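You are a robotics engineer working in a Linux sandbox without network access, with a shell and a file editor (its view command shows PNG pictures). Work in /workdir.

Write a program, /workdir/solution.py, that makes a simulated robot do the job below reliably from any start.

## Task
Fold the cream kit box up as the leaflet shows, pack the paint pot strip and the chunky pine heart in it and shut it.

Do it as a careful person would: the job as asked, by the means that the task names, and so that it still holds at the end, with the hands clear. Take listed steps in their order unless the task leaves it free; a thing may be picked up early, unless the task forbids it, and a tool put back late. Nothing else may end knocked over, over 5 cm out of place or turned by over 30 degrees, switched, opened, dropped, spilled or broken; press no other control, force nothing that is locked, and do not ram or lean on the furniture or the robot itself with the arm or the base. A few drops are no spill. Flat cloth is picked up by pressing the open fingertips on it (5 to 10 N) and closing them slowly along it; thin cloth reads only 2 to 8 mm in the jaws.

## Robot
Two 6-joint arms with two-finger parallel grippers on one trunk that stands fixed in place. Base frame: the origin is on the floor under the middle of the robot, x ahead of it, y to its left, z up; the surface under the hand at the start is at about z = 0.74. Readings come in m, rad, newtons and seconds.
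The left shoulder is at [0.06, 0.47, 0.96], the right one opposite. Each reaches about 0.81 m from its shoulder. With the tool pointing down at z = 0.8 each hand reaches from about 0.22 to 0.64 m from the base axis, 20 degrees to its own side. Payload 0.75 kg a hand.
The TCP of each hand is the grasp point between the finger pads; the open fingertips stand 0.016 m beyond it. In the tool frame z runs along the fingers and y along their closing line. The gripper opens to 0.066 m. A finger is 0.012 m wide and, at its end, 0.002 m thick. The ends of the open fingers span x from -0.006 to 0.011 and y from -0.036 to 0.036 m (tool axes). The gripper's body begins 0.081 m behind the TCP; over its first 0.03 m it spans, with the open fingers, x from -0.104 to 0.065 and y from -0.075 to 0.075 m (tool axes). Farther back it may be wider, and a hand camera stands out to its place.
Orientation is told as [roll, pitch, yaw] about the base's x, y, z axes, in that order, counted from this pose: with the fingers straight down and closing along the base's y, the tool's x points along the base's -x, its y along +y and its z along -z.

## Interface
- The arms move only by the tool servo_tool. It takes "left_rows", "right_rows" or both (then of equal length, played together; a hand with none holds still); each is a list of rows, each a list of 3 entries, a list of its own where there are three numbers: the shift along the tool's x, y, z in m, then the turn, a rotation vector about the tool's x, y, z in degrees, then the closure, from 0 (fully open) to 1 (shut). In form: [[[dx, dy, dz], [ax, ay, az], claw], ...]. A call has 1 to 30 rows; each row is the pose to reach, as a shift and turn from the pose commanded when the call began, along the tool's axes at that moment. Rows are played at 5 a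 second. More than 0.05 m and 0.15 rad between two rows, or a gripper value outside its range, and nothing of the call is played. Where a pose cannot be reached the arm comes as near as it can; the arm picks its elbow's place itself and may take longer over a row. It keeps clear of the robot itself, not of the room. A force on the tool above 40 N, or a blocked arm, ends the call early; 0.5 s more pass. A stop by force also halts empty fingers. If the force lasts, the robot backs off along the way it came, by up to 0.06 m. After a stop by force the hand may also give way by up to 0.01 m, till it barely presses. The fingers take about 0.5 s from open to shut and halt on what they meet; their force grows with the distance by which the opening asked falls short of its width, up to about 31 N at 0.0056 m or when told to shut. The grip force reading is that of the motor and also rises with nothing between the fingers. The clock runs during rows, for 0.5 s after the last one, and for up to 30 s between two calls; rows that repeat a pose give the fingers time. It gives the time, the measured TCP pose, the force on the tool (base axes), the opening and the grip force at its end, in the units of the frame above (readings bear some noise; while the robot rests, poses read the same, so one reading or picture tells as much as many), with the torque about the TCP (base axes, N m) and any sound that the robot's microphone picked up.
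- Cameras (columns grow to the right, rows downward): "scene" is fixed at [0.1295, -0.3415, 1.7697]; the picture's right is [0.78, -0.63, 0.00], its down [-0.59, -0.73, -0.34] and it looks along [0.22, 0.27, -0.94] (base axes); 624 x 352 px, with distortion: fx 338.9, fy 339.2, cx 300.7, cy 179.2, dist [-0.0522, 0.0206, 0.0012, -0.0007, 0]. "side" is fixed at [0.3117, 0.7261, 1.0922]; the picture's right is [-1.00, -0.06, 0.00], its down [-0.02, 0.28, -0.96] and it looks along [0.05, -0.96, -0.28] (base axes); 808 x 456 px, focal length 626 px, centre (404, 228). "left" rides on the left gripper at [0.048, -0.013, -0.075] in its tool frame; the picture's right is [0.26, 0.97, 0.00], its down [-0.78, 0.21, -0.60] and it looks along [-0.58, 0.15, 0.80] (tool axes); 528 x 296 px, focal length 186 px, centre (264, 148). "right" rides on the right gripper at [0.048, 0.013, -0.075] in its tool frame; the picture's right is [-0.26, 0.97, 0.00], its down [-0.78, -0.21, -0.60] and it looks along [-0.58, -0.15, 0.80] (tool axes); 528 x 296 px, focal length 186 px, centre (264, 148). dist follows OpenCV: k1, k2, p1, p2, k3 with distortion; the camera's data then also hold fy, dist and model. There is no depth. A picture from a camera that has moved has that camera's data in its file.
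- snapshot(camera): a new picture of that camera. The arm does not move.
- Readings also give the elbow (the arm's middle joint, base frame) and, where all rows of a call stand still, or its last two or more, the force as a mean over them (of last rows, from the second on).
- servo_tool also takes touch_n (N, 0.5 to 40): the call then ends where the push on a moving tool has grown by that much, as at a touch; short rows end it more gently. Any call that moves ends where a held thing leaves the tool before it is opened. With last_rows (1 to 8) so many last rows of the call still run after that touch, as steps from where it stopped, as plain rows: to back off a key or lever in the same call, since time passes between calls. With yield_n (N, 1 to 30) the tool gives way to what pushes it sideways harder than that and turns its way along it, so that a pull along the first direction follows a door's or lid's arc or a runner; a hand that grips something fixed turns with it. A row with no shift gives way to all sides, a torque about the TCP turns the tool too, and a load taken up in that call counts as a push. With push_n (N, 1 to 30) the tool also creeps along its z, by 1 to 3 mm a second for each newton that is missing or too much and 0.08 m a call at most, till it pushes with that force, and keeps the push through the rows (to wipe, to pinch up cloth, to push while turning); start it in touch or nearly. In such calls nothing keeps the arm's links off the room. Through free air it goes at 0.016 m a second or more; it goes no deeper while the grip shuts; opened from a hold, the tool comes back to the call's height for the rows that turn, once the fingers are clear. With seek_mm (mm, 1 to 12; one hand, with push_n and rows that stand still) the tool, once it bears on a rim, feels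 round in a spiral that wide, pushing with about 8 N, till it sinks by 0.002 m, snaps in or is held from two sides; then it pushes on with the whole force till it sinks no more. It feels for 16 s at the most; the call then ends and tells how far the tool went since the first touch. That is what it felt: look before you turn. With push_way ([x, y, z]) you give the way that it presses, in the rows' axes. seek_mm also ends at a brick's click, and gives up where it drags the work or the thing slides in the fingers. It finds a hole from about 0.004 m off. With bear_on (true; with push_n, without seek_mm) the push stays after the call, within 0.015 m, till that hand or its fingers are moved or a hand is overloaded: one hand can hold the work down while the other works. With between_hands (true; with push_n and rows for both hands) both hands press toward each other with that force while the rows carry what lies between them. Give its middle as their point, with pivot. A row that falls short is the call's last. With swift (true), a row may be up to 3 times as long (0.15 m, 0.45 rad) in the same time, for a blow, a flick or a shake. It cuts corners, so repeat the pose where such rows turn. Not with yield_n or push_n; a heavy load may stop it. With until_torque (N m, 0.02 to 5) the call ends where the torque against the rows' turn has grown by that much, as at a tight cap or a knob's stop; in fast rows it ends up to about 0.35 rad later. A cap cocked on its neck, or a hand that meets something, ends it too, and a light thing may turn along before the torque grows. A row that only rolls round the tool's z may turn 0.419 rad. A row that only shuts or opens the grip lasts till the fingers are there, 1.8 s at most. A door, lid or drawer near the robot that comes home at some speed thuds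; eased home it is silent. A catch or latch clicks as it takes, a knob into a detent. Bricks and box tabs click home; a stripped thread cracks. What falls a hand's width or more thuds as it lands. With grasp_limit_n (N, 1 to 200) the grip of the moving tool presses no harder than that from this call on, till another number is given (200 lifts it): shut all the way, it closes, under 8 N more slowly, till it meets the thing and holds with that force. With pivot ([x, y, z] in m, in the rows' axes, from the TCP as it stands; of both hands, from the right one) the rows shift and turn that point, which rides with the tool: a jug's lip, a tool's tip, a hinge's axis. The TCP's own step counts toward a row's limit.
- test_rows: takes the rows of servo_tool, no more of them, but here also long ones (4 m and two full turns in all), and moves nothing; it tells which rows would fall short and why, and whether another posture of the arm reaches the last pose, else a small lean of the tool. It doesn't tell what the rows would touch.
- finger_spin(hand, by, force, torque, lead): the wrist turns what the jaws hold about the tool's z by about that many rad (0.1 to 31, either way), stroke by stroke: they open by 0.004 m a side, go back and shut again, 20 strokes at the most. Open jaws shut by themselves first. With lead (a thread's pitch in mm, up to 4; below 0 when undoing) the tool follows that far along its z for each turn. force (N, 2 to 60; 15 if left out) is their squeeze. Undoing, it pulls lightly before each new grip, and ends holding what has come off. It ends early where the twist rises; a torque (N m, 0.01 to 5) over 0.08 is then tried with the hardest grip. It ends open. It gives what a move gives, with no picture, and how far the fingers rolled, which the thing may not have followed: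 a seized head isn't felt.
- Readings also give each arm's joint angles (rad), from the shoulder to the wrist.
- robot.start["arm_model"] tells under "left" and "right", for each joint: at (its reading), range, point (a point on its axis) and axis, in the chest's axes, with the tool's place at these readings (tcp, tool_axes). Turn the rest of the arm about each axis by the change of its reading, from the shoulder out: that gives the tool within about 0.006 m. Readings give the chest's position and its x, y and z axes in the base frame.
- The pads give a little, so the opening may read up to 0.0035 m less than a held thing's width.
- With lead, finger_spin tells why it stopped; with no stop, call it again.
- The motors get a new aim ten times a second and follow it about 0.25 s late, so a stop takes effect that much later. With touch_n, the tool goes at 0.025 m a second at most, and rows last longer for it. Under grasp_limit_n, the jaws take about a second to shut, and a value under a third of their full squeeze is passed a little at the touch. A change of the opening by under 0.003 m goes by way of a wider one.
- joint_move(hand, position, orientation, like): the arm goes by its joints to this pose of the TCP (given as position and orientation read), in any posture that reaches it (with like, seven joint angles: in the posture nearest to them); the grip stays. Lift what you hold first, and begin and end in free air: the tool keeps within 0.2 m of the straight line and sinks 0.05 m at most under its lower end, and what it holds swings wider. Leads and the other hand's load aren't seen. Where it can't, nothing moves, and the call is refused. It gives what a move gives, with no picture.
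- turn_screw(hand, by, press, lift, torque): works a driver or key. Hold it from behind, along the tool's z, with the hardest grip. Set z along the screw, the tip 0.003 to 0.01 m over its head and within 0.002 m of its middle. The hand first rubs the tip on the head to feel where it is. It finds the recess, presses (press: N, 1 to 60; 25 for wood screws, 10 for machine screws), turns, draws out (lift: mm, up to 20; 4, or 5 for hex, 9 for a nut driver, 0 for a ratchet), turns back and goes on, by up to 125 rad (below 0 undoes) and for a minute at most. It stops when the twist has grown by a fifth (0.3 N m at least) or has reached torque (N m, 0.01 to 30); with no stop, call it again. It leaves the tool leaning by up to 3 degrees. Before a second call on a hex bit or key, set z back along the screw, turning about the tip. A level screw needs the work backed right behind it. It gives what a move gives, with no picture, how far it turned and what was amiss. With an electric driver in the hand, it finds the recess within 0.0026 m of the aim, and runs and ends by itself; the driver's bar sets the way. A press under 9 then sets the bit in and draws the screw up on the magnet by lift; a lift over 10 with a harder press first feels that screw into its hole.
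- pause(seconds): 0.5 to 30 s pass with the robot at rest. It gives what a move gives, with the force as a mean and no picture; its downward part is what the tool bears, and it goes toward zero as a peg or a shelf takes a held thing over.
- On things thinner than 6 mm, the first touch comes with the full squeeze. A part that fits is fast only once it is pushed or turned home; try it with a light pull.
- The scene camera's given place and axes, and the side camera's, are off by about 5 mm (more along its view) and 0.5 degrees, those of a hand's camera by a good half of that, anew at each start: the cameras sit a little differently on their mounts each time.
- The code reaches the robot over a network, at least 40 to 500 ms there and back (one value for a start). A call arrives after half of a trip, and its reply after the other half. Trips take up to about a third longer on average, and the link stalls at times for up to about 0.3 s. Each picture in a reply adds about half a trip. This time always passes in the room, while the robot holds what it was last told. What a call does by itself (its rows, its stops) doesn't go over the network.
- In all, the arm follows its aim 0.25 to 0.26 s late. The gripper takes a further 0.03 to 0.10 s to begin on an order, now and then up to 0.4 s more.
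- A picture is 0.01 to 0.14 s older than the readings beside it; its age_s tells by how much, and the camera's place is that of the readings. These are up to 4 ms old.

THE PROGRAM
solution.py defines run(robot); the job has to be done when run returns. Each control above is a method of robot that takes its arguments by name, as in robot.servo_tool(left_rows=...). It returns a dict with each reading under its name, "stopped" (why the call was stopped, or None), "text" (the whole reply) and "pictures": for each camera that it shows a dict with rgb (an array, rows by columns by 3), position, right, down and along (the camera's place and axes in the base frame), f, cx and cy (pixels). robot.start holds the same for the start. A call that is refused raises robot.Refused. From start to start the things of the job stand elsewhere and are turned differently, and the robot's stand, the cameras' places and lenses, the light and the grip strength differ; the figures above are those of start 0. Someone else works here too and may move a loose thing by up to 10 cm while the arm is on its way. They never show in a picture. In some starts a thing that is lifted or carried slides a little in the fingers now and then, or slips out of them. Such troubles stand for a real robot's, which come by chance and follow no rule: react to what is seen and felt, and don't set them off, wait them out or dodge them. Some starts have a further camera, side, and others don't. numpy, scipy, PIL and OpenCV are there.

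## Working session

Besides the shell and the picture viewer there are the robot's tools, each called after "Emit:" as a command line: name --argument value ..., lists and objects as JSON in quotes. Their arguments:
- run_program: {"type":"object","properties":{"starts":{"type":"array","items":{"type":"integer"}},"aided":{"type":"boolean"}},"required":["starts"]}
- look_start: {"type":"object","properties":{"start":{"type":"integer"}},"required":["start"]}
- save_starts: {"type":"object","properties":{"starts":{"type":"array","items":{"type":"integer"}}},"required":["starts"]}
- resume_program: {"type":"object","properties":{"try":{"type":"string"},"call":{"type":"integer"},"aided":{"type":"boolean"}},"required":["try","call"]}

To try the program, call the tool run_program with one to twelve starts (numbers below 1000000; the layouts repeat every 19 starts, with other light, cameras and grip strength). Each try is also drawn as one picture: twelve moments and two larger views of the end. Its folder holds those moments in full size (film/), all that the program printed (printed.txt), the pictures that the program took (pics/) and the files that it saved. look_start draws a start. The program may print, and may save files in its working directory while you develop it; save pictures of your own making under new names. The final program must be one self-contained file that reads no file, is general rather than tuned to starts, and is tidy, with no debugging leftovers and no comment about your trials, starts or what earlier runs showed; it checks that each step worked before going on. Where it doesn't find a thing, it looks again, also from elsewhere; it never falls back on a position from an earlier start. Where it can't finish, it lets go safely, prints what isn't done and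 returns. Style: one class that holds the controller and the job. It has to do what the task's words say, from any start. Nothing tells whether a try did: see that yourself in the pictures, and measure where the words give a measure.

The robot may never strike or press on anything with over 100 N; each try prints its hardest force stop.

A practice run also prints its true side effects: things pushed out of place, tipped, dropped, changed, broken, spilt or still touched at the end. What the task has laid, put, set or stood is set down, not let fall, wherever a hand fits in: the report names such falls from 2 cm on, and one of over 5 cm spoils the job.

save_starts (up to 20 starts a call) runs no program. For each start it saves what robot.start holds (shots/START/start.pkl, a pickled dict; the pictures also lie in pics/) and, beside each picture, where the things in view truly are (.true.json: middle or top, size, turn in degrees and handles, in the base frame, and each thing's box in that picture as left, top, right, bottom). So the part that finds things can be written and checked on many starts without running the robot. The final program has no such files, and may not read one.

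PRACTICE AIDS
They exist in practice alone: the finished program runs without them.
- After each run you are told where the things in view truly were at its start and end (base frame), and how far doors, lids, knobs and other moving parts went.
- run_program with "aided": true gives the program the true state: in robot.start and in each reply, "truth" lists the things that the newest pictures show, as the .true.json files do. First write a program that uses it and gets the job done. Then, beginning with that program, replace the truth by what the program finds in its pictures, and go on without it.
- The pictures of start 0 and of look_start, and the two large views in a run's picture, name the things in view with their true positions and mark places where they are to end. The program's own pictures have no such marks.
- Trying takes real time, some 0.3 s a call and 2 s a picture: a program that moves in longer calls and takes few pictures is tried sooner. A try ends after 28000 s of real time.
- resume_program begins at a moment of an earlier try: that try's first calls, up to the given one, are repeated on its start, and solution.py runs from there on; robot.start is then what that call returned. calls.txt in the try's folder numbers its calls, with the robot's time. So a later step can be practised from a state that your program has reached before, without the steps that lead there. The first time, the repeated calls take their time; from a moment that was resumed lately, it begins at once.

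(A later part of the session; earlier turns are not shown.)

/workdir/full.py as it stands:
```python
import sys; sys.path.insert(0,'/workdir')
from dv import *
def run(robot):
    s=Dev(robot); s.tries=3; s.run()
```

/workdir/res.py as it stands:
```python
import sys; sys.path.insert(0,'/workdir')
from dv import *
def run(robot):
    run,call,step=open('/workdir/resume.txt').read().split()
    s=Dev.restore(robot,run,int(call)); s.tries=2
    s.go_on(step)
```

```bash
cd /workdir && wc -l src/*.py sol.py full.py res.py && cat src/a_head.py src/b_motion.py
```

```text
   205 src/a_head.py
   271 src/b_motion.py
   246 src/c_see.py
   265 src/d_things.py
   563 src/e_fold.py
  1550 sol.py
     4 full.py
     6 res.py
  3110 total
"""Folds the cream kit box as its leaflet shows, packs the paint pot strip and the pine heart in it and shuts it."""
import re
from types import SimpleNamespace

import cv2
import numpy as np
from scipy.spatial.transform import Rotation

X, Y, Z = np.eye(3)
HANDS = ("left", "right")
SIDE = {"left": 1, "right": -1}
OTHER = {"left": "right", "right": "left"}
TABLE = 0.74
CARD = 0.002
TABLE_FRICTION = 0.5

JOINTS = [0, 1, 3, 4, 5, 6]
DOWN = np.diag([-1.0, 1.0, -1.0])
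TIP = np.array([0.003, 0, 0.0175])
SLACK = np.zeros(6)
# Of each joint: its play, and how far it gives per N m under a load on the tool and under the arm's own weight.
PLAY = np.radians([0.14, 0.8, 0.48, 0.1, 0.22, 0.2])
GIVE = np.radians([0.85, 0.25, 0.22, 0.6, 0.4, 1.2])
SAG = np.radians(0.128)
# How far an arm's readings may be off: six joints, its stand, and the shift and turn of the camera on its mount.
DOUBT = np.r_[np.radians([1, 1, 1, 2, 3, 5]), [0.004] * 3, [0.003] * 3, [0.005] * 3]
# In the tool frame: an open finger's outline (up its ridge, across its end, down its pad) and the corners of the gripper's body.
FINGER = np.array([[12.27, 42.02, -4], [8.38, 32.78, 16], [-1.63, 32.64, 16], [-8.19, 34.28, -4]]) / 1000
BODY = np.array([[x, y, z] for x in (-0.104, 0.065) for y in (-0.075, 0.075) for z in (-0.081, -0.111)])
# Poses that turn every joint while the camera sees the blank: spin, lean, pitch, x, y toward the own side, height.
SIGHTS = [(0, 0, -20, 0.30, 0, 0.16), (60, 20, 0, 0.34, 0.02, 0.12), (95, 0, 20, 0.38, 0.10, 0.10), (105, 25, 0, 0.35, 0.03, 0.11),
          (-60, 10, 0, 0.31, 0.12, 0.12), (-90, 30, -10, 0.33, 0, 0.09), (0, 30, 10, 0.33, 0, 0.09)]

# The blank in mm (x to the box's right, y toward its lid). Of each panel: its parent, a point of its crease, the way
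# from the crease into the panel, and its outline (the right half of those in the middle).
MIDDLE = {
    "floor": (None, (0, 0), (0, 1), [(76.2, -80.6), (76.2, 80.6)]),
    "front": ("floor", (0, -80.6), (0, -1), [(76, -80.6), (76, -133)]),
    "ridge": ("front", (0, -133), (0, -1), [(76, -133), (73, -138.9)]),
    "inner": ("ridge", (0, -138.9), (0, -1), [(73.2, -138.9), (70.7, -191), (61, -191), (61, -193), (25, -193), (25, -191)]),
    "back": ("floor", (0, 80.6), (0, 1), [(76, 80.6), (76, 133.1)]),
    "lid": ("back", (0, 133.1), (0, 1), [(76, 133.1), (72, 138), (72, 279), (72, 286.2)]),
    "flap": ("lid", (0, 286.2), (0, 1), [(67.5, 286.2), (56.5, 330)])}
PAIRED = {
    "side": ("floor", (76.2, 0), (1, 0), [(76.2, -77.4), (129, -77.4), (129, 77.4), (76.2, 77.4)]),
    "front ear": ("side", (103, -77.7), (0, -1), [(78, -77.7), (78, -136.1), (117.8, -136.1), (127.5, -116.6), (127.5, -77.7)]),
    "back ear": ("side", (103, 77.7), (0, 1), [(78, 77.7), (78, 136.1), (117.8, 136.1), (127.5, 116.6), (127.5, 77.7)]),
    "wing": ("lid", (72, 210), (1, 0), [(72, 138), (84, 141), (100, 156), (110.6, 173), (117.3, 189), (117.3, 262.3), (72, 279.4)])}
# From the crease to the free edge, of the panels that are picked up off the table.
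LENGTH = {"left side": 52.8, "right side": 52.8, "inner": 52.1, "flap": 43.8}
# Where the box is worked on (x, y, yaw): within reach of both hands, off the robot's stand and the back of the table.
FAR_SIDE_PLACE = (0.318, -0.03, 179)
NEAR_SIDE_PLACE = (0.372, -0.03, 178)
WORK_PLACE = (0.35, -0.015, 180)
# The table is kept clear for that up to this x and y.
WORK_ROOM = (0.5, 0.22)


def sind(degrees):
    return np.sin(np.radians(degrees))


def cosd(degrees):
    return np.cos(np.radians(degrees))


def unit(v):
    return np.asarray(v, float) / np.linalg.norm(v)


def turn(w):
    """The rotation matrix of a rotation vector."""
    return cv2.Rodrigues(np.asarray(w, float))[0]


def about(axis, degrees):
    return turn(unit(axis) * np.radians(degrees))


def rotvec(R):
    return Rotation.from_matrix(R).as_rotvec()


def facing(hand, spin=0, lean=0, pitch=0):
    """Tool axes: spun so that the camera is toward the other hand at 90, the wrist leaning to its own side and back."""
    return about(Y, -pitch) @ about(X, -SIDE[hand] * lean) @ about(Z, SIDE[hand] * spin) @ DOWN


def overbend(rest):
    """How far a hand has to bend a crease for it to spring back to this angle."""
    return 14 + rest / 0.6


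def drawing():
    """Every panel of the blank in metres, with points along its edges and their outward normals."""
    listed = {name: (parent, at, way, half + [(-x, y) for x, y in half[::-1]], 1) for name, (parent, at, way, half) in MIDDLE.items()}
    for name, (parent, at, way, outline) in PAIRED.items():
        for side, sign in (("right", 1), ("left", -1)):
            listed[f"{side} {name}"] = parent if parent in MIDDLE else f"{side} {parent}", at, way, outline, sign
    panels = {}
    for name, (parent, at, way, outline, sign) in listed.items():
        corners = np.array([(sign * x, y, 0) for x, y in outline]) / 1000
        way = np.array([sign * way[0], way[1], 0.0])
        winding = np.sign(cv2.contourArea(np.float32(corners[:, :2] * 1000), True))
        edge = [(a + unit(b - a) * t, winding * np.cross(unit(b - a), Z)) for a, b in zip(corners, np.roll(corners, -1, 0))
                for t in np.arange(0.003, np.linalg.norm(b - a) - 0.0025, 0.004)]
        panels[name] = SimpleNamespace(parent=parent, at=np.array([sign * at[0], at[1], 0]) / 1000, way=way, axis=np.cross(way, Z),
                                       corners=corners, points=np.array(edge)[:, 0], normals=np.array(edge)[:, 1])
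    return panels


PANELS = drawing()


def frames(box):
    """The turn and shift that take each panel from the flat drawing to the base frame."""
    placed = {"floor": (turn(Z * np.radians(box["yaw"])), np.array([box["x"], box["y"], TABLE + CARD / 2]))}
    for name, panel in PANELS.items():
        if panel.parent:
            R, t = placed[panel.parent]
            folded = R @ turn(panel.axis * np.radians(box[name]))
            placed[name] = folded, t + (R - folded) @ panel.at
    return placed


def flat_blank(x, y, yaw):
    return {"x": x, "y": y, "yaw": yaw, **{name: 0.0 for name, panel in PANELS.items() if panel.parent}}


def blank_rim():
    """Points on the upper side of the flat blank's cut edges, and their outward normals."""
    points, normals = [np.vstack([getattr(panel, key) for panel in PANELS.values()]) for key in ("points", "normals")]
    free = [all(cv2.pointPolygonTest(np.float32(panel.corners[:, :2]), (float(x), float(y)), False) < 0 for panel in PANELS.values())
            for x, y, _ in points + 0.004 * normals]
    return points[free] + Z * CARD / 2, normals[free]


RIM, RIM_NORMALS = blank_rim()


def arc(x, y, radius, first, last, bright=-1):
    """Points on an arc in mm, each with the way toward its brighter side: inward, or outward with bright 1."""
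    way = np.array([(cosd(angle), sind(angle)) for angle in np.linspace(first, last, 16)])
    return np.c_[[x, y] + radius * way, bright * way]


def heart_outline():
    lobe = arc(13.8, 10, 15, -43, 150)
    half = np.vstack([lobe, np.linspace(np.r_[1.5, -23.5, lobe[0, 2:]], lobe[0], 10, endpoint=False)])
    return np.vstack([half, half * [-1, 1, -1, 1]])


# Of each thing, in mm: the edges of its top, its height, the mix of colours in which they show best, the grips on it
# (x, y, heading of the closing line, how awkward that is), its width in them, and its place in the box.
THINGS = {
    "paint pot strip": SimpleNamespace(
        edges=np.vstack([arc(x, 0, radius, 0, 337.5, bright) for x in (-42, -14, 14, 42) for radius, bright in ((13, -1), (9.3, 1))]),
        height=24, colours=(0.3, 0.3, 0.4), wooden=False, width=25, packed=(0, 30, 90),
        grips=[(x, 0, 90 + by, abs(by) + abs(x)) for x in (0, -28, 28, -42, 42) for by in (0, -15, 15, -30, 30)]),
    "pine heart": SimpleNamespace(
        edges=heart_outline(), height=20, colours=(1, 0, 0), wooden=True, width=49, packed=(0, -22, 0),
        grips=[(-7, 2.9, -46.2, 0), (7, 2.9, 46.2, 0)])}


def view_of(picture):
    """A picture's colours as logarithms, with its lens and the place and axes of its camera."""
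    axes = Rotation.from_matrix(np.array([picture["right"], picture["down"], picture["along"]]).T).as_matrix()
    return SimpleNamespace(lens=picture, log=np.log(picture["rgb"].astype(np.float32) + 8), at=np.array(picture["position"]), axes=axes)


def project(view, points, nudge=np.zeros(6)):
    """The pixels of these points, with the camera shifted and turned by the nudge."""
    seen = (points - view.at - nudge[:3]) @ (turn(nudge[3:]) @ view.axes)
    depth = np.where(seen[..., 2] > 0.01, seen[..., 2], 1e-4)
    x, y = np.clip(seen[..., 0] / depth, -2.5, 2.5), np.clip(seen[..., 1] / depth, -2.5, 2.5)
    lens = view.lens
    k1, k2, p1, p2, k3 = lens.get("dist", np.zeros(5))
    r = x * x + y * y
    swell = 1 + r * (k1 + r * (k2 + r * k3))
    x, y = x * swell + 2 * p1 * x * y + p2 * (r + 2 * x * x), y * swell + p1 * (r + 2 * y * y) + 2 * p2 * x * y
    return np.stack([lens["cx"] + lens["f"] * x, lens["cy"] + lens.get("fy", lens["f"]) * y], -1) - 0.5


def sample(image, pixels, beyond=2):
    pixels = np.float32(pixels)
    return cv2.remap(image, pixels[..., 0], pixels[..., 1], cv2.INTER_LINEAR, borderValue=(beyond,) * 3)


def level_grid(xs, ys, z):
    return np.stack(np.broadcast_arrays(xs, ys[:, None], z), -1)


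def wood_in(view):
    """Tells for each pixel whether it has the colour of the table."""
    log = cv2.GaussianBlur(view.log, (0, 0), 1)
    light, pale = log.mean(2), log[..., 2] - log[..., 0]
    pale = pale - np.percentile(pale[light >= min(np.log(90), np.median(light))], 12)
    return np.float32((light > np.log(60)) & (pale > -0.3) & (pale < 0.27))


def slopes_of(function, at, step):
    value = function(at)
    return value, np.array([function(at + by) - value for by in step * np.eye(len(at))]).T / step


class BoxPacker:
    """Moves the two soft arms, follows the box and the things through the hands' cameras, and does the job.

    A way is (place between the fingertips, tool axes, closure, wrench that the tool exerts); what is None or left
    out stays as it is. A step that goes wrong raises RuntimeError and is taken up again after a new look.
    """

    def __init__(self, robot):
        self.robot = robot
        self.now = dict(robot.start)
        self.arm = {}
        for hand in HANDS:
            model, chest = robot.start["arm_model"][hand], np.array(robot.start["chest position"])
            at = np.array(model["at"])[JOINTS]
            self.arm[hand] = SimpleNamespace(
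                at=at, range=np.array(model["range"])[JOINTS], points=np.array(model["point"])[JOINTS] + chest,
                axes=[unit(model["axis"][joint]) for joint in JOINTS], tcp=np.array(model["tcp"]) + chest,
                tool=Rotation.from_matrix(np.array(model["tool_axes"]).T).as_matrix(), error=np.zeros(15), claw=0.0)
            self.rest(hand, self.reading(hand), at)
        self.box = None
        self.lays, self.sights = [], []
        self.things, self.held = {}, None
        self.scene = self.close_view = None
        self.clicked = False
        self.random = np.random.default_rng(0)

    # ---- The arms ----

    def chain(self, hand, q):
        """The tool's place and axes, and a point and the axis of each joint, at these joint angles."""
        arm = self.arm[hand]
        R, t, points, axes = np.eye(3), np.zeros(3), [], []
        for point, axis, angle in zip(arm.points, arm.axes, q - arm.at):
            points.append(R @ point + t)
            axes.append(R @ axis)
            R = R @ turn(axis * angle)
            t = points[-1] - R @ point
        return R @ arm.tcp + t, R @ arm.tool, np.array(points), np.array(axes)

    def inverse(self, hand, p, R, q):
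        """The joint angles near q that bring the tool to a pose, and by how much they miss it."""
        low, high = self.arm[hand].range.T
        for _ in range(40):
            at, tool, points, axes = self.chain(hand, q)
            miss = np.r_[p - at, 0.2 * rotvec(R @ tool.T)]
            if np.linalg.norm(miss) < 2e-5:
                break
            J = np.hstack([np.cross(axes, at - points), 0.2 * axes]).T
            step = np.linalg.solve(J.T @ J + 2e-5 * np.eye(6), J.T @ miss)
            q = np.clip(q + step * min(1, 0.3 / np.abs(step).max()), low + 0.02, high - 0.02)
        return q, np.linalg.norm(miss)

    def sag(self, hand, q):
        """How far the arm's own weight bends each joint."""
        p, R, points, axes = self.chain(hand, q)
        loads = [(1, 0.8, 0.3 * points[1] + 0.7 * points[2]), (2, 0.35, (points[2] + points[3]) / 2),
                 (3, 0.4, (points[3] + points[4]) / 2), (5, 0.67, p - 0.118 * R[:, 2])]
        return SAG * sum((np.arange(6) <= link) * (np.cross(at - points, -9.81 * kg * Z) * axes).sum(1) for link, kg, at in loads)

    def reading(self, hand):
        return np.array(self.now[hand + "_position"]), Rotation.from_euler("xyz", self.now[hand + "_orientation"]).as_matrix() @ DOWN

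    def joints(self, hand):
        return self.inverse(hand, *self.reading(hand), np.array(self.now[hand + "_joint angles"])[JOINTS])[0]

    def opening(self, hand):
        return 1000 * self.now[hand + "_opening"]

    def tip(self, hand, q=None):
        """The true place between the fingertips and the tool's axes, now or at these joint readings."""
        error = self.arm[hand].error
        p, R = self.chain(hand, (self.joints(hand) if q is None else q) + error[:6])[:2]
        return p + R @ TIP + error[6:9], R

    def aimed(self, hand):
        return self.tip(hand, self.arm[hand].aim)

    def lag(self, hand):
        return self.tip(hand)[0] - self.aimed(hand)[0]

    def solve(self, hand, p, R, q):
        error = self.arm[hand].error
        q, miss = self.inverse(hand, p - R @ TIP - error[6:9], R, q + error[:6])
        return q - error[:6], miss

    def stand_room(self, hand, q):
        """How far the gripper's body is from where the robot keeps it off its own stand."""
        p, R = self.chain(hand, q)[:2]
        corners = p + BODY @ R.T
        return np.maximum(corners[:, 0] - 0.18, corners[:, 2] - 0.88).min()

    def posture(self, hand, ways):
        """The joint angles at the first of these poses from which the arm gets through all of them best, and the strain."""
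        shoulder, (p, R) = self.arm[hand].points[0], ways[0][:2]
        waist = -SIDE[hand] * np.arctan2(p[1] - shoulder[1], p[0] - shoulder[0])
        found = []
        for roll in (-2, 0, 2):
            first, miss = self.solve(hand, p, R, np.array([waist, 0.4, 1.7, 0, 0.9, roll]))
            if any(abs(first - other).max() < 0.1 for other, _ in found):
                continue
            q, strain = first, 0.3 * abs(first[3]) + 0.1 * abs(first[5])
            for way in ways:
                last, (q, miss) = q, self.solve(hand, *way[:2], q)
                strain += 1000 * miss + 0.1 * abs(q - last).max() + 10 * max(abs(q[5]) - 2.9, 0) + 300 * max(-self.stand_room(hand, q), 0)
            found.append((first, strain))
        return min(found, key=lambda pair: pair[1])

    def route(self, hand, ways, step=0.03, swing=0.1, pace=0.34):
        """Rows (joint angles, closure, wrench) along straight legs, at most so far, so much turned and shut a row."""
        arm = self.arm[hand]
        q, claw, load = arm.aim, arm.claw, arm.load
        p, R = self.aimed(hand)
        rows = []
        for way in ways:
            p1, R1, claw1, load1 = [old if new is None else new for new, old in zip((*way, None, None, None), (p, R, claw, load))]
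            spin = rotvec(R.T @ R1)
            n = int(max(np.linalg.norm(p1 - p) / step, np.linalg.norm(spin) / swing, abs(claw1 - claw) / pace,
                        np.linalg.norm(load1 - load) / 8) + 0.999) or 1
            for t in np.arange(1, n + 1) / n:
                q, miss = self.solve(hand, p + (p1 - p) * t, R @ turn(spin * t), q)
                if miss > 0.006:
                    raise RuntimeError(f"a pose is out of the {hand} arm's reach")
                rows.append((q, claw + (claw1 - claw) * t, load + (load1 - load) * t))
            p, R, claw, load = np.array(p1), R1, claw1, load1
        if claw != arm.claw and len(rows) > 1:
            # The fingers answer sooner than the arm, so they are told one row later.
            claws = [arm.claw] + [row[1] for row in rows]
            rows = [(q, claw, load) for (q, _, load), claw in zip(rows + rows[-1:], claws)]
        return rows

    def headroom(self, hand):
        """The height at which a hand passes over its part of the box."""
        if not self.box:
            return TABLE + 0.15
        placed = frames(self.box)
        corners = np.vstack([PANELS[name].corners @ R.T + t for name, (R, t) in placed.items()])
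        R, t = placed["floor"]
        own = (corners - t) @ R[:, 1] * SIDE[hand] < 0.085
        return max(TABLE + 0.09, corners[own, 2].max() + 0.035)

    def travel(self, hand, ways):
        """Rows that take a hand up, across by its joints and down to the first of the poses, in a posture fit for all."""
        (goal, axes, claw), (p, R), low = ways[0][:3], self.aimed(hand), self.headroom(hand)
        self.arm[hand].trim = 0.0
        rows = self.route(hand, [(np.r_[p[:2], max(p[2], low)], R, None, SLACK)], 0.04)
        over = np.r_[goal[:2], max(goal[2], low)]
        start, (end, miss) = rows[-1][0], self.solve(hand, over, axes, self.posture(hand, ways)[0])
        if miss > 0.02:
            raise RuntimeError(f"a place is out of the {hand} arm's reach")
        n = int(max(np.linalg.norm(over - p) / 0.04, abs(end - start).max() / 0.13, 2)) + 1
        for t in np.arange(1, n + 1) / n:
            q = start + (end - start) * t
            at, tool = self.tip(hand, q)
            if at[2] < low:
                q = self.solve(hand, np.r_[at[:2], low], tool, q)[0]
            rows.append((q, self.arm[hand].claw + (claw - self.arm[hand].claw) * t, SLACK))
        n = int((over[2] - goal[2]) / 0.025) + 1
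        for t in np.arange(1, n + 1) / n:
            rows.append((self.solve(hand, over + (goal - over) * t, axes, rows[-1][0])[0], claw, SLACK))
        return rows

    def command(self, hand, q, claw, load):
        """The pose to ask for, so that the soft arm gets to q and pushes with the wrench there."""
        arm = self.arm[hand]
        p, R, points, axes = self.chain(hand, q)
        bent = q + GIVE * (np.hstack([np.cross(axes, p + R @ TIP - points), axes]) @ load)
        arm.lead = np.clip(arm.lead + 4 * (bent - arm.bent), -PLAY, PLAY)
        arm.aim, arm.bent, arm.claw, arm.load = q, bent, claw, load
        p, R = self.chain(hand, bent + arm.lead - self.sag(hand, q))[:2]
        return p + arm.trim * Z, R, claw

    def rest(self, hand, pose, q):
        arm = self.arm[hand]
        arm.sent, arm.aim, arm.bent, arm.lead, arm.load, arm.trim = pose, q, q, np.zeros(6), SLACK, 0.0

    def call(self, name, **arguments):
        try:
            reply = getattr(self.robot, name)(**arguments)
        except self.robot.Refused as refusal:
            raise RuntimeError(f"{name} was refused: {refusal}")
        self.now.update(reply)
        self.clicked |= "click" in str(reply.get("heard"))
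        return reply

    def play(self, routes, **options):
        """Plays the rows of one hand or of both together, in as many calls as they need."""
        last = {hand: (*self.arm[hand].sent, self.arm[hand].claw) for hand in routes}
        steps = [{hand: self.command(hand, *rows[min(i, len(rows) - 1)]) for hand, rows in routes.items()}
                 for i in range(max(map(len, routes.values())))]
        while steps:
            sent, call = [], {}
            while steps and len(sent) < 30:
                legs = {hand: (steps[0][hand][0] - p, rotvec(R.T @ steps[0][hand][1])) for hand, (p, R, _) in last.items()}
                parts = int(max(max(np.linalg.norm(shift) / 0.049, np.linalg.norm(spin) / 0.148) for shift, spin in legs.values())) + 1
                last = steps.pop(0) if parts == 1 else {
                    hand: (p + legs[hand][0] / parts, R @ turn(legs[hand][1] / parts), claw + (steps[0][hand][2] - claw) / parts)
                    for hand, (p, R, claw) in last.items()}
                sent.append(last)
            for hand in routes:
                p0, R0 = self.arm[hand].sent
                call[hand + "_rows"] = [[(R0.T @ (p - p0)).tolist(), np.degrees(rotvec(R0.T @ R)).tolist(), float(np.clip(claw, 0, 1))]
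                                        for p, R, claw in [step[hand] for step in sent]]
            reply = self.call("servo_tool", **call, **options)
            for hand in routes:
                self.arm[hand].sent = last[hand][:2]
            row = re.search(r"stopped in row (\d+)", reply["text"])
            if row and "held thing" in reply["text"] and not self.held:
                # Card that springs out of the fingers stops both arms where they are; they take up their pushes and rows again.
                for hand, arm in self.arm.items():
                    arm.sent = self.borne(hand)
                for hand, arm in self.arm.items():
                    if hand not in routes and arm.load.any():
                        self.play({hand: [(arm.aim, arm.claw, arm.load)] * 2})
                steps = sent[int(row[1]) - 1:] + steps
                last = {hand: (*self.arm[hand].sent, steps[0][hand][2]) for hand in routes}
            elif reply["stopped"]:
                for hand in HANDS:
                    self.rest(hand, self.borne(hand), self.joints(hand))
                raise RuntimeError(f"the arm was stopped: {reply['stopped']}")
            elif any("out of reach" in key for key in reply):
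                for hand in routes:
                    self.settle(hand)
                raise RuntimeError("the arm fell short of a pose")

    def borne(self, hand):
        """The pose to ask for, so that the arm just bears its own weight where it is."""
        q = self.joints(hand)
        return self.chain(hand, q - self.sag(hand, q))[:2]

    def settle(self, hand):
        """Tells the arm to stay where it is, so that the commanded pose is known."""
        q, (p, R) = self.joints(hand), self.borne(hand)
        self.rest(hand, (p, R), q)
        self.call("joint_move", hand=hand, position=p.tolist(), like=np.insert(q, 2, 0).tolist(),
                  orientation=Rotation.from_matrix(R @ DOWN).as_euler("xyz").tolist())

    def wait(self, seconds):
        self.call("pause", seconds=seconds)

    def move(self, hand, *ways, step=0.03, swing=0.1, pace=0.34, **options):
        self.play({hand: self.route(hand, ways, step, swing, pace)}, **options)

    def go(self, hand, *ways):
        self.play({hand: self.travel(hand, ways)})

    def aside(self, *hands):
        self.play({hand: self.travel(hand, [(np.array([0.3, 0.4 * SIDE[hand], 0.98]), facing(hand, 20), 0)]) for hand in hands})

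    def level(self, hand):
        """Makes up, till the hand travels on, for how far it hangs below its aim in free air."""
        self.arm[hand].trim += np.clip(-self.lag(hand)[2], -0.006, 0.006)

    def press(self, hand, force):
        """From just above a surface, presses on it with this force and no more."""
        p, R = self.aimed(hand)
        self.move(hand, (p, R, None, np.r_[-4 * Z, 0, 0, 0]))
        p[2] = self.tip(hand)[0][2]
        self.move(hand, (p, R, None, np.r_[-force * Z, 0, 0, 0]))

    def hold_down(self, hand, at, R, claw, force):
        """Sets both fingertips on the card and presses."""
        at = at + Z * 0.005 * abs(R[2, 0])
        self.go(hand, (at + 0.03 * Z, R, claw))
        self.level(hand)
        self.move(hand, (at,), step=0.008)
        self.press(hand, force)

    def let_up(self, hand, by=0.04):
        p = self.aimed(hand)[0]
        self.move(hand, (p + 0.002 * Z, None, None, SLACK), (p + 0.012 * Z,), (p + by * Z,))
```

```bash
cd /workdir && cat src/c_see.py src/d_things.py
```

```text
    # ---- The cameras, and the errors of the arms ----

    def camera(self, hand, q, error):
        p, R = self.chain(hand, q + error[:6])[:2]
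        at, axes = self.arm[hand].mount
        return p + error[6:9] + R @ (at + error[9:12]), R @ turn(error[12:]) @ axes

    def snapshot(self, camera):
        return view_of(self.call("snapshot", camera=camera)["pictures"][camera])

    def look(self, hand):
        view = self.snapshot(hand)
        view.q = self.joints(hand)
        view.at, view.axes = self.camera(hand, view.q, self.arm[hand].error)
        return view

    def vantage(self, hand, target, R, distance):
        """The way from which a hand's camera has the target in the part of its picture that the fingers leave free."""
        return target + R @ (TIP - self.arm[hand].mount[0] - distance * np.array([-0.3, 0, 0.95])), R, 0

    def find_fingers(self, hand):
        """Finds how the camera sits on its mount from where the open fingers show in its picture."""
        arm, view, (p, R) = self.arm[hand], view_of(self.robot.start["pictures"][hand]), self.reading(hand)
        arm.mount = view.at, view.axes = R.T @ (view.at - p), R.T @ view.axes
        grey, by, prior = view.lens["rgb"].astype(np.float32).mean(2), np.zeros(6), np.diag(1 / DOUBT[9:] ** 2)
        ends = np.array([finger[k:k + 2] for finger in (FINGER, FINGER[::-1] * [1, -1, 1]) for k in range(3)])
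        points = (ends[:, :1] + np.linspace(0.15, 0.85, 10)[:, None] * (ends[:, 1:] - ends[:, :1])).reshape(-1, 3)
        for reach in (16, 10, 6, 3, 2, 2):
            along = np.repeat(project(view, ends[:, 1], by) - project(view, ends[:, 0], by), 10, 0)
            across = along[:, ::-1] * [-1, 1] / np.linalg.norm(along, axis=1, keepdims=True)
            at, steps = project(view, points, by), np.arange(-reach - 2, reach + 2.01, 0.25)
            across *= np.sign(across[15] @ (at[15] - at[5] / 2 - at[25] / 2))
            line = sample(grey, at[:, None] + steps[:, None] * across[:, None], 0)
            rise = np.maximum(line[:, 4:] - line[:, :-4], 0) * (line[:, :-4] < 90)
            rise *= abs(np.arange(rise.shape[1]) - rise.argmax(1)[:, None]) <= 6
            pixels = at + across * (rise @ steps[2:-2] / (rise.sum(1) + 1e-9))[:, None]
            for _ in range(3):
                miss, slopes = slopes_of(lambda by: ((project(view, points, by) - pixels) * across).sum(1), by, 1e-5)
                weighted = slopes * ((rise.max(1) > 15) / (0.4 + (miss / max(0.8, reach / 3)) ** 2))[:, None]
                by = by - np.linalg.solve(weighted.T @ slopes + prior, weighted.T @ miss + prior @ by)
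        arm.error[9:] = by
        arm.fingers = by, np.linalg.cholesky(weighted.T @ slopes + prior).T

    def match_blank(self, view, near=None, within=0.07):
        """Lays the flat drawing over the table as the view shows it; gives the best place, or None."""
        cell = 0.004
        xs, ys = np.arange(-0.1, 1.0, cell), np.arange(-0.9, 0.7, cell)
        colour = sample(view.log, project(view, level_grid(xs, ys, TABLE)))
        pale, lit = colour[..., 2] - colour[..., 0], colour.mean(-1) > np.log(80)
        ahead = np.outer(abs(ys + 0.1) < 0.5, abs(xs - 0.4) < 0.2)
        if (lit & ahead).sum() < 500:
            return None
        wood = np.percentile(pale[lit & ahead], 20)
        card = np.float32(np.where(lit, np.clip((pale - wood - 0.17) / 0.1, -1, 1), 0))
        best, most = None, 0.08
        for yaw in near["yaw"] + np.arange(-10, 11, 2.0) if near else np.arange(0, 360, 3.0):
            shape = np.zeros((185, 185), np.uint8)
            for panel in PANELS.values():
                cv2.fillPoly(shape, [np.int32(16 * (92 + panel.corners @ about(Z, yaw)[:2].T / cell))], 1, shift=4)
            shape = np.float32(cv2.morphologyEx(shape, cv2.MORPH_CLOSE, np.ones((3, 3))))
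            rim = shape - cv2.blur(shape, (9, 9))
            score = cv2.filter2D(card, -1, rim / abs(rim).sum(), borderType=cv2.BORDER_CONSTANT)
            score *= np.hypot(xs - near["x"], ys[:, None] - near["y"]) < within if near else ahead
            row, column = np.unravel_index(score.argmax(), score.shape)
            if score.max() > most:
                best, most = flat_blank(xs[column], ys[row], yaw), score.max()
        return best

    def find_rim(self, view, reach):
        """Looks across the blank's rim, up to so many pixels off, for the step from card to wood.

        Gives the points found, their pixels, the ways across, and how many points could have been found."""
        R, t = frames(self.box)["floor"]
        at, ahead, out = [project(view, (RIM + 0.001 * way) @ R.T + t) for way in (0, np.cross(Z, RIM_NORMALS), RIM_NORMALS)]
        along = (ahead - at) / (np.linalg.norm(ahead - at, axis=1, keepdims=True) + 1e-9)
        across = along[:, ::-1] * [-1, 1]
        across *= np.sign(((out - at) * across).sum(1, keepdims=True))
        steps = np.arange(-reach - 3, reach + 3.01, 0.5)
        line = np.mean([sample(view.log, at[:, None] + steps[:, None] * across[:, None] + k * along[:, None]) for k in (-1.2, 0, 1.2)], 0)
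        sums = np.cumsum(np.pad(line, ((0, 0), (1, 0), (0, 0))), 1)
        drop = (2 * sums[:, 4:-4] - sums[:, :-8] - sums[:, 8:]) / 4
        steps = steps[3:-4] + 0.25
        dark = cv2.blur(np.float32(line.mean(-1) < np.log(70)), (15, 1))[:, 3:-4] > 0.25
        strength = np.where(dark, 0, drop[..., 2] - drop[..., 0])
        best = np.clip(strength.argmax(1), 1, len(steps) - 2)
        a, b, c = [strength[np.arange(len(at)), best + k] for k in (-1, 0, 1)]
        offset = steps[best] + 0.25 * np.clip((a - c) / np.minimum(a - 2 * b + c, -1e-6), -2, 2)
        good = (b > 0.07) & (abs(offset) < reach)
        return RIM[good] @ R.T + t, (at + offset[:, None] * across)[good], across[good], (~dark[:, len(steps) // 2]).sum()

    def sight(self, hand):
        """Finds the flat blank in a hand's picture and keeps where that puts the camera, as seen from the blank."""
        view = self.look(hand)
        seen = self.match_blank(view, self.box)
        if not seen:
            return False
        (R, t), (seen_axes, seen_at) = frames(self.box)["floor"], frames(seen)["floor"]
        view.at, view.axes = R @ seen_axes.T @ (view.at - seen_at) + t, R @ seen_axes.T @ view.axes
        for reach in (12, 8, 5, 3, 2):
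            points, pixels, across, expected = self.find_rim(view, reach)
            if len(points) < 30:
                return False
            for _ in range(4):
                miss, slopes = slopes_of(lambda by: ((project(view, points, by) - pixels) * across).sum(1), np.zeros(6), 1e-5)
                weighted = slopes / (1 + (miss / max(0.4, reach / 5)) ** 2)[:, None]
                by = -np.linalg.solve(weighted.T @ slopes + reach * np.diag([3e3] * 3 + [1e2] * 3), weighted.T @ miss)
                view.at, view.axes = view.at + by[:3], turn(by[3:]) @ view.axes
        if (abs(miss) < 1).sum() < 0.6 * expected:
            return False
        spread = np.linalg.inv(weighted.T @ slopes + np.eye(6)) + np.diag([0.0003] * 3 + [0.001] * 3) ** 2
        weight = np.linalg.cholesky(np.linalg.inv(spread)).T
        self.sights.append((hand, len(self.lays) - 1, view.q, R.T @ (view.at - t), R.T @ view.axes, weight))
        return True

    def calibrate(self):
        """Fits the errors of both arms and the places where the blank lay to all sights; tells how badly each sight fits."""
        def misses(guess):
            errors = dict(zip(HANDS, guess[:30].reshape(2, 15) * DOUBT))
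            out = [guess[:30]] + [self.arm[hand].fingers[1] @ (errors[hand][9:] - self.arm[hand].fingers[0]) for hand in HANDS]
            for hand, lay, q, at, axes, weight in self.sights:
                x, y, yaw = guess[30:].reshape(-1, 3)[lay]
                (p, lens), R = self.camera(hand, q, errors[hand]), about(Z, yaw)
                out.append(weight @ np.r_[p - [x / 100, y / 100, TABLE + CARD / 2] - R @ at, rotvec(lens @ (R @ axes).T)])
            return np.concatenate(out)

        guess = np.concatenate([self.arm[hand].error / DOUBT for hand in HANDS] + [np.multiply(lay, [100, 100, 1]) for lay in self.lays])
        for limit in (1e3, 1e3, 6, 3, 3):
            miss, slopes = slopes_of(misses, guess, 1e-4)
            weighted = slopes / (1 + (miss / limit) ** 2)[:, None]
            guess -= np.linalg.solve(weighted.T @ slopes + 1e-6 * np.eye(len(guess)), weighted.T @ miss)
        for hand, error in zip(HANDS, guess[:30].reshape(2, 15) * DOUBT):
            self.arm[hand].error = error
        self.lays = list(guess[30:].reshape(-1, 3) / [100, 100, 1])
        self.box = flat_blank(*self.lays[-1])
        return np.sqrt((misses(guess)[42:].reshape(-1, 6) ** 2).mean(1))

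    def study(self, poses, higher):
        """Looks at the flat blank from these poses of each hand, to learn where it lies and how far the readings are off."""
        before = self.lays, self.sights, [self.arm[hand].error for hand in HANDS]
        self.lays, self.sights = self.lays + [(self.box["x"], self.box["y"], self.box["yaw"])], list(self.sights)
        for hand, y in (("right", self.box["y"] - 0.06), ("left", max(self.box["y"] + 0.1, 0.02))):
            self.aside(OTHER[hand])
            for spin, lean, pitch, x, out, z in poses:
                way = np.array([x, y + SIDE[hand] * out, TABLE + z + higher]), facing(hand, spin, lean, pitch), 0
                if self.posture(hand, [way])[1] < 1:
                    self.go(hand, way)
                    self.sight(hand)
        fits = self.calibrate()
        good = [sight[0] for sight, fit in zip(self.sights, fits) if fit < 5 and sight[1] == len(self.lays) - 1]
        if min(map(good.count, HANDS)) < len(poses) // 2 or (fits > 8).sum() > 1:
            self.lays, self.sights, (self.arm["left"].error, self.arm["right"].error) = before
            raise RuntimeError("the looks at the blank don't agree")

    # ---- Following the box ----

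    def render(self, view, placed):
        """Paints the box as a hand's view would show it: 1 on card, 2 on its edges."""
        image, shapes = np.zeros(view.log.shape[:2], np.uint8), []
        for name, (R, t) in placed.items():
            seen = (PANELS[name].corners @ R.T + t - view.at) @ view.axes
            middle, depth = (seen.max(0) + seen.min(0)) / 2, seen[:, 2] - 0.02
            if depth.min() < 0:
                cut = []
                for a, b, da, db in zip(seen, np.roll(seen, -1, 0), depth, np.roll(depth, -1)):
                    cut += [a] * int(da > 0) + [a + (b - a) * da / (da - db + 1e-12)] * int(da * db < 0)
                seen = np.array(cut)
            if len(seen):
                pixels = seen[:, :2] / seen[:, 2:] * view.lens["f"] + [view.lens["cx"] - 0.5, view.lens["cy"] - 0.5]
                shapes.append((9 if name == "floor" else middle @ middle, [np.int32(16 * pixels)]))
        for _, shape in sorted(shapes, key=lambda pair: -pair[0]):
            cv2.fillPoly(image, shape, 1, shift=4)
            cv2.polylines(image, shape, True, 2, shift=4)
        return image

    def weigh(self, view, box):
        """Gives each pixel its evidence for showing card, and for showing an edge; the dark grippers tell nothing."""
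        log = cv2.GaussianBlur(view.log, (0, 0), 0.7)
        light, pale = log.mean(2), log[..., 2] - log[..., 0]
        on = (self.render(view, frames(box)) == 1) & (light > np.log(80))
        if on.sum() < 200:
            view.card = view.edge = np.zeros_like(light)
            return
        dark = light < np.percentile(light[on], 70) - 1.05
        seen = cv2.dilate(cv2.morphologyEx(np.uint8(dark), cv2.MORPH_OPEN, np.ones((7, 7))), np.ones((7, 7))) == 0
        hue = pale - 0.18 * light
        hue -= np.median(hue[on])
        view.card = np.float32(np.clip(np.minimum(hue + 0.13, 0.1 - hue) / 0.05, -1, 1) * ~dark * seen)
        steep = sum(weight * cv2.Sobel(image, -1, k, 1 - k) ** 2 for image, weight in ((light, 1), (pale, 2)) for k in (0, 1)) / 64
        steep = cv2.GaussianBlur(steep / (steep + 0.05 ** 2), (0, 0), 1)
        view.edge = np.float32(6 * (steep - cv2.GaussianBlur(steep, (0, 0), 6)) * seen - view.card / 2)

    def track(self, views, doubts):
        """Searches the named measures of the box, each doubted by so much, for the painting that fits the views best."""
        keys, scale, n = list(doubts), np.array(list(doubts.values())), len(doubts)

        def state(guess):
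            return {**self.box, **{key: self.box[key] + by for key, by in zip(keys, guess * scale)}}

        def merit(guess):
            placed, total = frames(state(guess)), -40 * guess @ guess
            for view in views:
                image = self.render(view, placed)
                total += cv2.mean(view.card, image)[0] * cv2.countNonZero(image) + view.edge[image == 2].sum()
            return total

        def scan(guess):
            for i in np.flatnonzero(scale > 4):
                tries = [guess] + [guess + np.eye(n)[i] * (by - guess[i]) for by in np.arange(-3, 3, 2 / scale[i])]
                guess = max(tries, key=merit)
            return guess

        best = np.zeros(n)
        for width, crowd in ((1, 20), (0.3, 8)):
            for view in views:
                self.weigh(view, state(best))
            middle, spread = scan(best), width ** 2 * np.eye(n)
            best = middle
            for generation in range(7):
                tries = self.random.multivariate_normal(middle, spread, n * (crowd if generation < 2 else 8))
                fittest = np.array(sorted(tries, key=merit)[-2 * n:])
                middle, spread = fittest.mean(0), 0.3 * spread + 0.7 * (fittest - middle).T @ (fittest - middle) / len(fittest)
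            best = max((middle, best), key=merit)
        self.box = state(best)

    def check(self, *hands, moved=0.004, **angles):
        """Looks with these hands where the box is and how the named panels stand, doubting each by so many degrees."""
        self.track([self.look(hand) for hand in hands], {"x": moved, "y": moved, "yaw": 200 * moved, **angles})

    def overlook(self, hand):
        """The way from which a hand sees the whole box from its own side."""
        distance = 0.28 + 1.15 * max(self.headroom(hand) - TABLE - 0.16, 0)
        return self.vantage(hand, self.spot(0, 20 - 60 * SIDE[hand]), facing(hand, 0, 25), distance)

    def survey(self, moved=0.006, **angles):
        """Looks at the box from both sides."""
        self.play({hand: self.travel(hand, [self.overlook(hand)]) for hand in HANDS})
        self.check(*HANDS, moved=moved, **angles)

    def spot(self, x, y, z=0):
        """The place of a point given in mm along the box's floor and above it."""
        R, t = frames(self.box)["floor"]
        return t + R @ np.array([x, y, z + 1]) / 1000

    def upright(self, hand, spin=0, lean=0, pitch=0):
        return about(Z, self.box["yaw"] - 180) @ facing(hand, spin, lean, pitch)

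    # ---- The strip and the heart ----

    def match_thing(self, view, name, middle, reach, cell=0.002, yaws=np.arange(0, 360, 8)):
        """Lays a thing's edges over the table around a place; gives the best place (x, y, yaw) and how well they fit there."""
        thing, half = THINGS[name], int(0.06 / cell)
        xs, ys = [at + np.arange(-reach - 0.06, reach + 0.06, cell) for at in middle[:2]]
        pixels = project(view, level_grid(xs, ys, TABLE + thing.height / 1000))
        colour = sample(view.log, pixels)
        shade = cv2.GaussianBlur(colour @ np.float32(thing.colours), (0, 0), 0.0016 / cell)
        slope = np.stack([cv2.Sobel(shade, -1, 1 - k, k) for k in (0, 1)], -1) / (8000 * cell)
        lit = cv2.erode(np.uint8(colour.max(-1) > np.log(60)), np.ones((5, 5)))
        slope *= lit[..., None] / np.sqrt((slope ** 2).sum(-1, keepdims=True) + 0.012 ** 2)
        slope -= 0.7 * cv2.GaussianBlur(slope, (0, 0), 0.008 / cell)
        weight = np.outer(abs(ys - middle[1]) <= reach, abs(xs - middle[0]) <= reach)
        if thing.wooden:
            weight = weight * cv2.blur(sample(wood_in(view), pixels, 0), (half // 2, half // 2)) ** 2
        found = []
        for yaw in yaws:
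            R, shape = about(Z, yaw)[:2, :2], np.zeros((2 * half + 1, 2 * half + 1, 2), np.float32)
            columns, rows = np.rint(thing.edges[:, :2] @ R.T / (1000 * cell)).astype(int).T + half
            np.add.at(shape, (rows, columns), thing.edges[:, 2:] @ R.T / len(rows))
            fit = weight * sum(cv2.filter2D(slope[..., k], -1, shape[..., k], borderType=cv2.BORDER_CONSTANT) for k in (0, 1))
            row, column = np.unravel_index(fit.argmax(), fit.shape)
            found.append((np.array([xs[column], ys[row], yaw]), fit.max()))
        return max(found, key=lambda pair: pair[1])

    def spy(self, view, name, middle, reach):
        """The exact place of a thing in a close view, or None. It stands on table or card, unlike the leaflet's drawings."""
        rough = self.match_thing(view, name, middle, reach)[0]
        place, fit = self.match_thing(view, name, rough, 0.006, 0.001, rough[2] + np.arange(-12, 13, 2))
        around = np.c_[place[:2] + arc(0, 0, 0.05, 0, 337.5)[:, :2], np.full(16, TABLE)]
        bare = sample(self.bare_in(view), project(view, around)[None], 0).mean()
        expected = name in self.things and np.linalg.norm((place - self.things[name])[:2]) < 0.025
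        return place if fit > (0.5 if expected else 0.6) and bare > 0.45 else None

    def bare_in(self, view):
        """Tells for each pixel whether it shows the table or the box."""
        return np.maximum(wood_in(view), self.render(view, frames(self.box)) > 0)

    def by_tray(self, at, within):
        return self.box["front"] > 10 and np.linalg.norm(at[:2] - self.spot(0, 0)[:2]) < within

    def look_at(self, hand, at, distance):
        """Looks at a place on the table from the side of the hand's shoulder, or into the tray from above."""
        away = (np.r_[at[:2], 0] - self.arm[hand].points[0]) * [1, 1, 0]
        pitch = np.clip(130 * (np.linalg.norm(away) - 0.35), 0, 40)
        R = about(Z, np.degrees(np.arctan2(away[1], away[0]))) @ facing(hand, 0, 0, pitch)
        way = self.vantage(hand, np.r_[at[:2], TABLE], self.upright(hand) if self.by_tray(at, 0.1) else R, distance)
        way[0][0], way[0][2] = max(way[0][0], 0.27), max(way[0][2], self.headroom(hand))
        if SIDE[hand] * self.aimed(OTHER[hand])[0][1] > -0.3:
            self.aside(OTHER[hand])
        self.go(hand, way)
        return self.look(hand)

    def hand_for(self, at):
        return "left" if np.linalg.norm(at[:2] - self.arm["left"].points[0, :2]) < 0.73 or at[1] > 0 else "right"

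    def guesses(self, name):
        """Places where a thing may be: where it was seen last, then what wider views from several places show."""
        if name in self.things:
            yield self.things[name]
        self.aside(*HANDS)
        self.scene = self.snapshot("scene")
        yield self.match_thing(self.scene, name, (0.5, 0.12), 0.3)[0]
        for hand, x, y in (("left", 0.34, 0.15), ("left", 0.5, 0.2), ("left", 0.62, 0.1), ("right", 0.45, -0.1), ("left", 0.35, 0.35)):
            place, fit = self.match_thing(self.look_at(hand, np.array([x, y]), 0.33), name, (x, y), 0.25)
            if fit > 0.45:
                yield place

    def find(self, name):
        """Finds a thing and has a close look at it."""
        for guess in self.guesses(name):
            for _ in range(3):
                self.close_view = self.look_at(self.hand_for(guess), guess, 0.22)
                place = self.spy(self.close_view, name, guess, 0.12)
                if place is None:
                    break
                if np.linalg.norm((place - guess)[:2]) < 0.025:
                    self.things[name] = place
                    return
                guess = place
        self.things.pop(name, None)
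        raise RuntimeError(f"the {name} is nowhere to be seen")

    def outline(self, name, place):
        return THINGS[name].edges[:, :2] @ about(Z, place[2])[:2, :2].T / 1000 + place[:2]

    def clutter(self, name, views):
        """Gives a test of how many points aren't seen to be free: of the other thing, and of all that isn't table or box."""
        maps = [(view, self.bare_in(view)) for view in views]
        others = [self.outline(other, place) for other, place in self.things.items() if other != name]

        def test(points, room):
            free = np.max([sample(image, project(view, points)[None], 0)[0] for view, image in maps], 0)
            near = [np.linalg.norm(points[:, None, :2] - other, axis=2).min() for other in others]
            return 1 - free.mean() + (min(near, default=1) < room)
        return test

    def holding(self, at, heading, tilt):
        """The pose in which the fingers, tilted about their closing line, hold something that stands at a place."""
        R = about(Z, heading - 90) @ about(Y, tilt) @ DOWN
        return np.r_[at[:2], TABLE + 0.013 + 0.005 * abs(sind(tilt))] + R[:, 2] * 0.007 / cosd(tilt), R

    def in_reach(self, hand, ways):
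        shoulder = self.arm[hand].points[0]
        for p, R in ways:
            if np.linalg.norm((p - 0.2 * R[:, 2] - shoulder)[:2]) > 0.6 or (p + (BODY - TIP) @ R.T)[:, 2].min() < TABLE + 0.022:
                return False
        return self.posture(hand, ways)[1] < 1.5

    def grips(self, name, steepest):
        """The grips on a thing, the best first: the place held, heading and tilt, and where the thing's middle is from it."""
        thing, place, found = THINGS[name], self.things[name], []
        clutter = self.clutter(name, [self.close_view, self.scene])
        feet = np.array([[x, sign * (thing.width / 2000 + y), 0] for x in (-0.008, 0.008) for y in (0.01, 0.02) for sign in (-1, 1)])
        for x, y, heading, awkward in thing.grips:
            at = place[:2] + about(Z, place[2])[:2, :2] @ [x / 1000, y / 1000]
            for flip in (0, 180):
                for tilt in range(-steepest, steepest + 1, 8):
                    p, R = self.holding(at, place[2] + heading + flip, tilt)
                    cost = abs(tilt) / 40 + awkward / 20 + 4 * clutter(p + feet @ R.T, 0.006) + 2 * clutter(p + (BODY - TIP) @ R.T, 0)
                    found.append((cost, SimpleNamespace(at=at, heading=place[2] + heading + flip, tilt=tilt, place=place)))
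        return [grip for _, grip in sorted(found, key=lambda pair: pair[0])]

    def crosses(self, name, start, end):
        """Whether a thing, carried straight from one place to another, passes over the other thing."""
        line = np.linspace(start, end, 20)[:, None]
        return any(np.linalg.norm(line - self.outline(other, place)[::4], axis=2).min() < 0.045
                   for other, place in self.things.items() if other != name)

    def passage(self, name, grip, at, heading, floor):
        """The poses that carry a thing from its grip to a new place, as low as may be."""
        spin, poses, low = (heading - grip.heading + 180) % 360 - 180, [], 0.048 if self.crosses(name, grip.at, at) else 0.025
        for t in np.linspace(0, 1, 7):
            p, R = self.holding(grip.at + (at - grip.at) * t, grip.heading + spin * t, grip.tilt)
            poses.append((p + Z * (0.072 if self.by_tray(p, 0.22) else low), R))
        p, R = self.holding(at, heading, grip.tilt)
        return [self.holding(grip.at, grip.heading, grip.tilt)] + poses + [(p + Z * floor, R)]

    def plan(self, name, hands, targets, steepest, floor=0.0):
        """The first hand, grip and passage that bring a thing to one of the targets (place held, heading), or None."""
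        grips = self.grips(name, steepest)
        for hand in hands:
            for grip in grips:
                p, R = self.holding(grip.at, grip.heading, grip.tilt)
                if self.in_reach(hand, [(p, R), (p + 0.04 * Z, R)]):
                    for at, heading in targets(grip):
                        poses = self.passage(name, grip, at, heading, floor)
                        if self.in_reach(hand, poses[-1:]) and self.in_reach(hand, poses):
                            return hand, grip, poses
        return None

    def plan_packing(self, name, box):
        x, y, heading = THINGS[name].packed
        R, t = frames(box)["floor"]
        targets = [((t + R @ [x / 1000, y / 1000, 0])[:2], box["yaw"] + heading + flip) for flip in (0, 180)]
        return self.plan(name, ["left"], lambda grip: targets * int(np.linalg.norm(grip.at - grip.place[:2]) < 0.01), 24, CARD)

    def carried_to(self, grip, at, heading):
        """Where a thing ends whose grip is brought to this place and heading."""
        spin = heading - grip.heading
        return np.r_[at + about(Z, spin)[:2, :2] @ (grip.place[:2] - grip.at), grip.place[2] + spin]

    def in_the_way(self, name, place):
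        return (self.outline(name, place) < WORK_ROOM).all(1).any()

    def plan_parking(self, name):
        """Plans to put a thing on bare table, if possible beside the work place and near the left arm."""
        clutter = self.clutter(name, [self.scene])
        ring = np.array([[cosd(angle), sind(angle)] for angle in range(0, 360, 60)])

        def targets(grip):
            found = []
            for at in level_grid(np.arange(0.29, 0.52, 0.02), np.arange(-0.06, 0.43, 0.02), 0)[..., :2].reshape(-1, 2):
                for heading in range(0, 180, 45):
                    place = self.carried_to(grip, at, heading)
                    room = (self.outline(name, place)[::8, None] + 0.018 * ring).reshape(-1, 2)
                    cost = 20 * clutter(np.c_[room, np.full(len(room), TABLE)], 0.022)
                    if cost < 2:
                        cost += self.in_the_way(name, place) + 0.5 * self.crosses(name, grip.at, at)
                        found.append((cost + 4 * np.linalg.norm(at - [0.3, 0.32]), at, heading))
            return [(at, heading + flip) for _, at, heading in sorted(found, key=lambda each: each[0]) for flip in (0, 180)]
        return self.plan(name, HANDS, targets, 48)

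    def carry(self, name, hand, grip, poses):
        """Picks a thing up, carries it through the poses and sets it down, unless it is no longer where it was seen."""
        thing, (p, R), (end, end_axes) = THINGS[name], poses[0], poses[-1]
        claw = max(1 - (thing.width + 26) / 66, 0)
        if SIDE[hand] * self.aimed(OTHER[hand])[0][1] > -0.3:
            self.aside(OTHER[hand])
        self.go(hand, (p + 0.02 * Z - 0.09 * R[:, 2], R, 0), *poses)
        place = self.spy(self.look(hand), name, grip.place, 0.02)
        if place is None or np.linalg.norm((place - grip.place)[:2]) > 0.012:
            return
        p = p + np.r_[(place - grip.place)[:2], 0]
        self.level(hand)
        self.move(hand, (p + 0.03 * Z, R, claw), (p,), step=0.015)
        self.move(hand, (p, R, 1), pace=0.15)
        try:
            if abs(self.opening(hand) - thing.width) > 9:
                return
            self.held = hand, p, R
            self.move(hand, (p + 0.012 * Z,), *poses[1:-1], (end + 0.012 * Z, end_axes), step=0.02)
            self.things[name] = self.carried_to(grip, end[:2], np.degrees(np.arctan2(end_axes[1, 1], end_axes[0, 1])))
            self.level(hand)
            self.move(hand, (end,), step=0.004)
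            self.held = None
        finally:
            self.put_back()
            self.release(hand, 14)
            self.move(hand, (self.aimed(hand)[0] + 0.08 * Z,), step=0.02)

    def put_back(self):
        """Sets a thing that is still in the fingers down where it was taken from."""
        if self.held:
            (hand, p, R), self.held = self.held, None
            if self.opening(hand) > 10:
                self.move(hand, (np.r_[self.aimed(hand)[0][:2], p[2] + 0.072], None, None, SLACK), (p + 0.072 * Z, R), (p + 0.012 * Z,))
                self.move(hand, (p,), step=0.004)

    def release(self, hand, by):
        """Opens the fingers by so many mm from where they are."""
        self.arm[hand].claw = np.clip(1 - (self.opening(hand) + 2) / 66, 0, 1)
        self.move(hand, (None, None, max(self.arm[hand].claw - by / 66, 0), SLACK), pace=0.07)

    def park(self):
        """Takes both things off the work place, to where the left hand can fetch them for the box."""
        self.scene = self.snapshot("scene")
        for name in THINGS:
            self.find(name)
        for name in sorted(THINGS, key=lambda name: -self.things[name][1]):
            for _ in range(6):
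                self.find(name)
                if not self.in_the_way(name, self.things[name]) and self.plan_packing(name, flat_blank(*WORK_PLACE)):
                    break
                self.aside(*HANDS)
                self.scene = self.snapshot("scene")
                plan = self.plan_parking(name)
                if not plan:
                    raise RuntimeError(f"there is no way to move the {name}")
                self.carry(name, *plan)
            else:
                raise RuntimeError(f"the {name} is still in the way")

    def packed(self, name):
        """Whether a thing lies on the box's floor, clear of where the wings and the flap go."""
        R, t = frames(self.box)["floor"]
        inside = (self.outline(name, self.things[name]) - t[:2]) @ R[:2, :2]
        return (abs(inside - [0, 0.007]) < 0.069).all()

    def pack(self):
        self.aside(*HANDS)
        self.scene = self.snapshot("scene")
        for name in THINGS:
            for _ in range(5):
                self.find(name)
                if self.packed(name):
                    break
                plan = self.plan_packing(name, self.box) or self.plan_parking(name)
                if not plan:
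                    raise RuntimeError(f"there is no way to pack the {name}")
                self.carry(name, *plan)
            else:
                raise RuntimeError(f"the {name} is not in the box")
```

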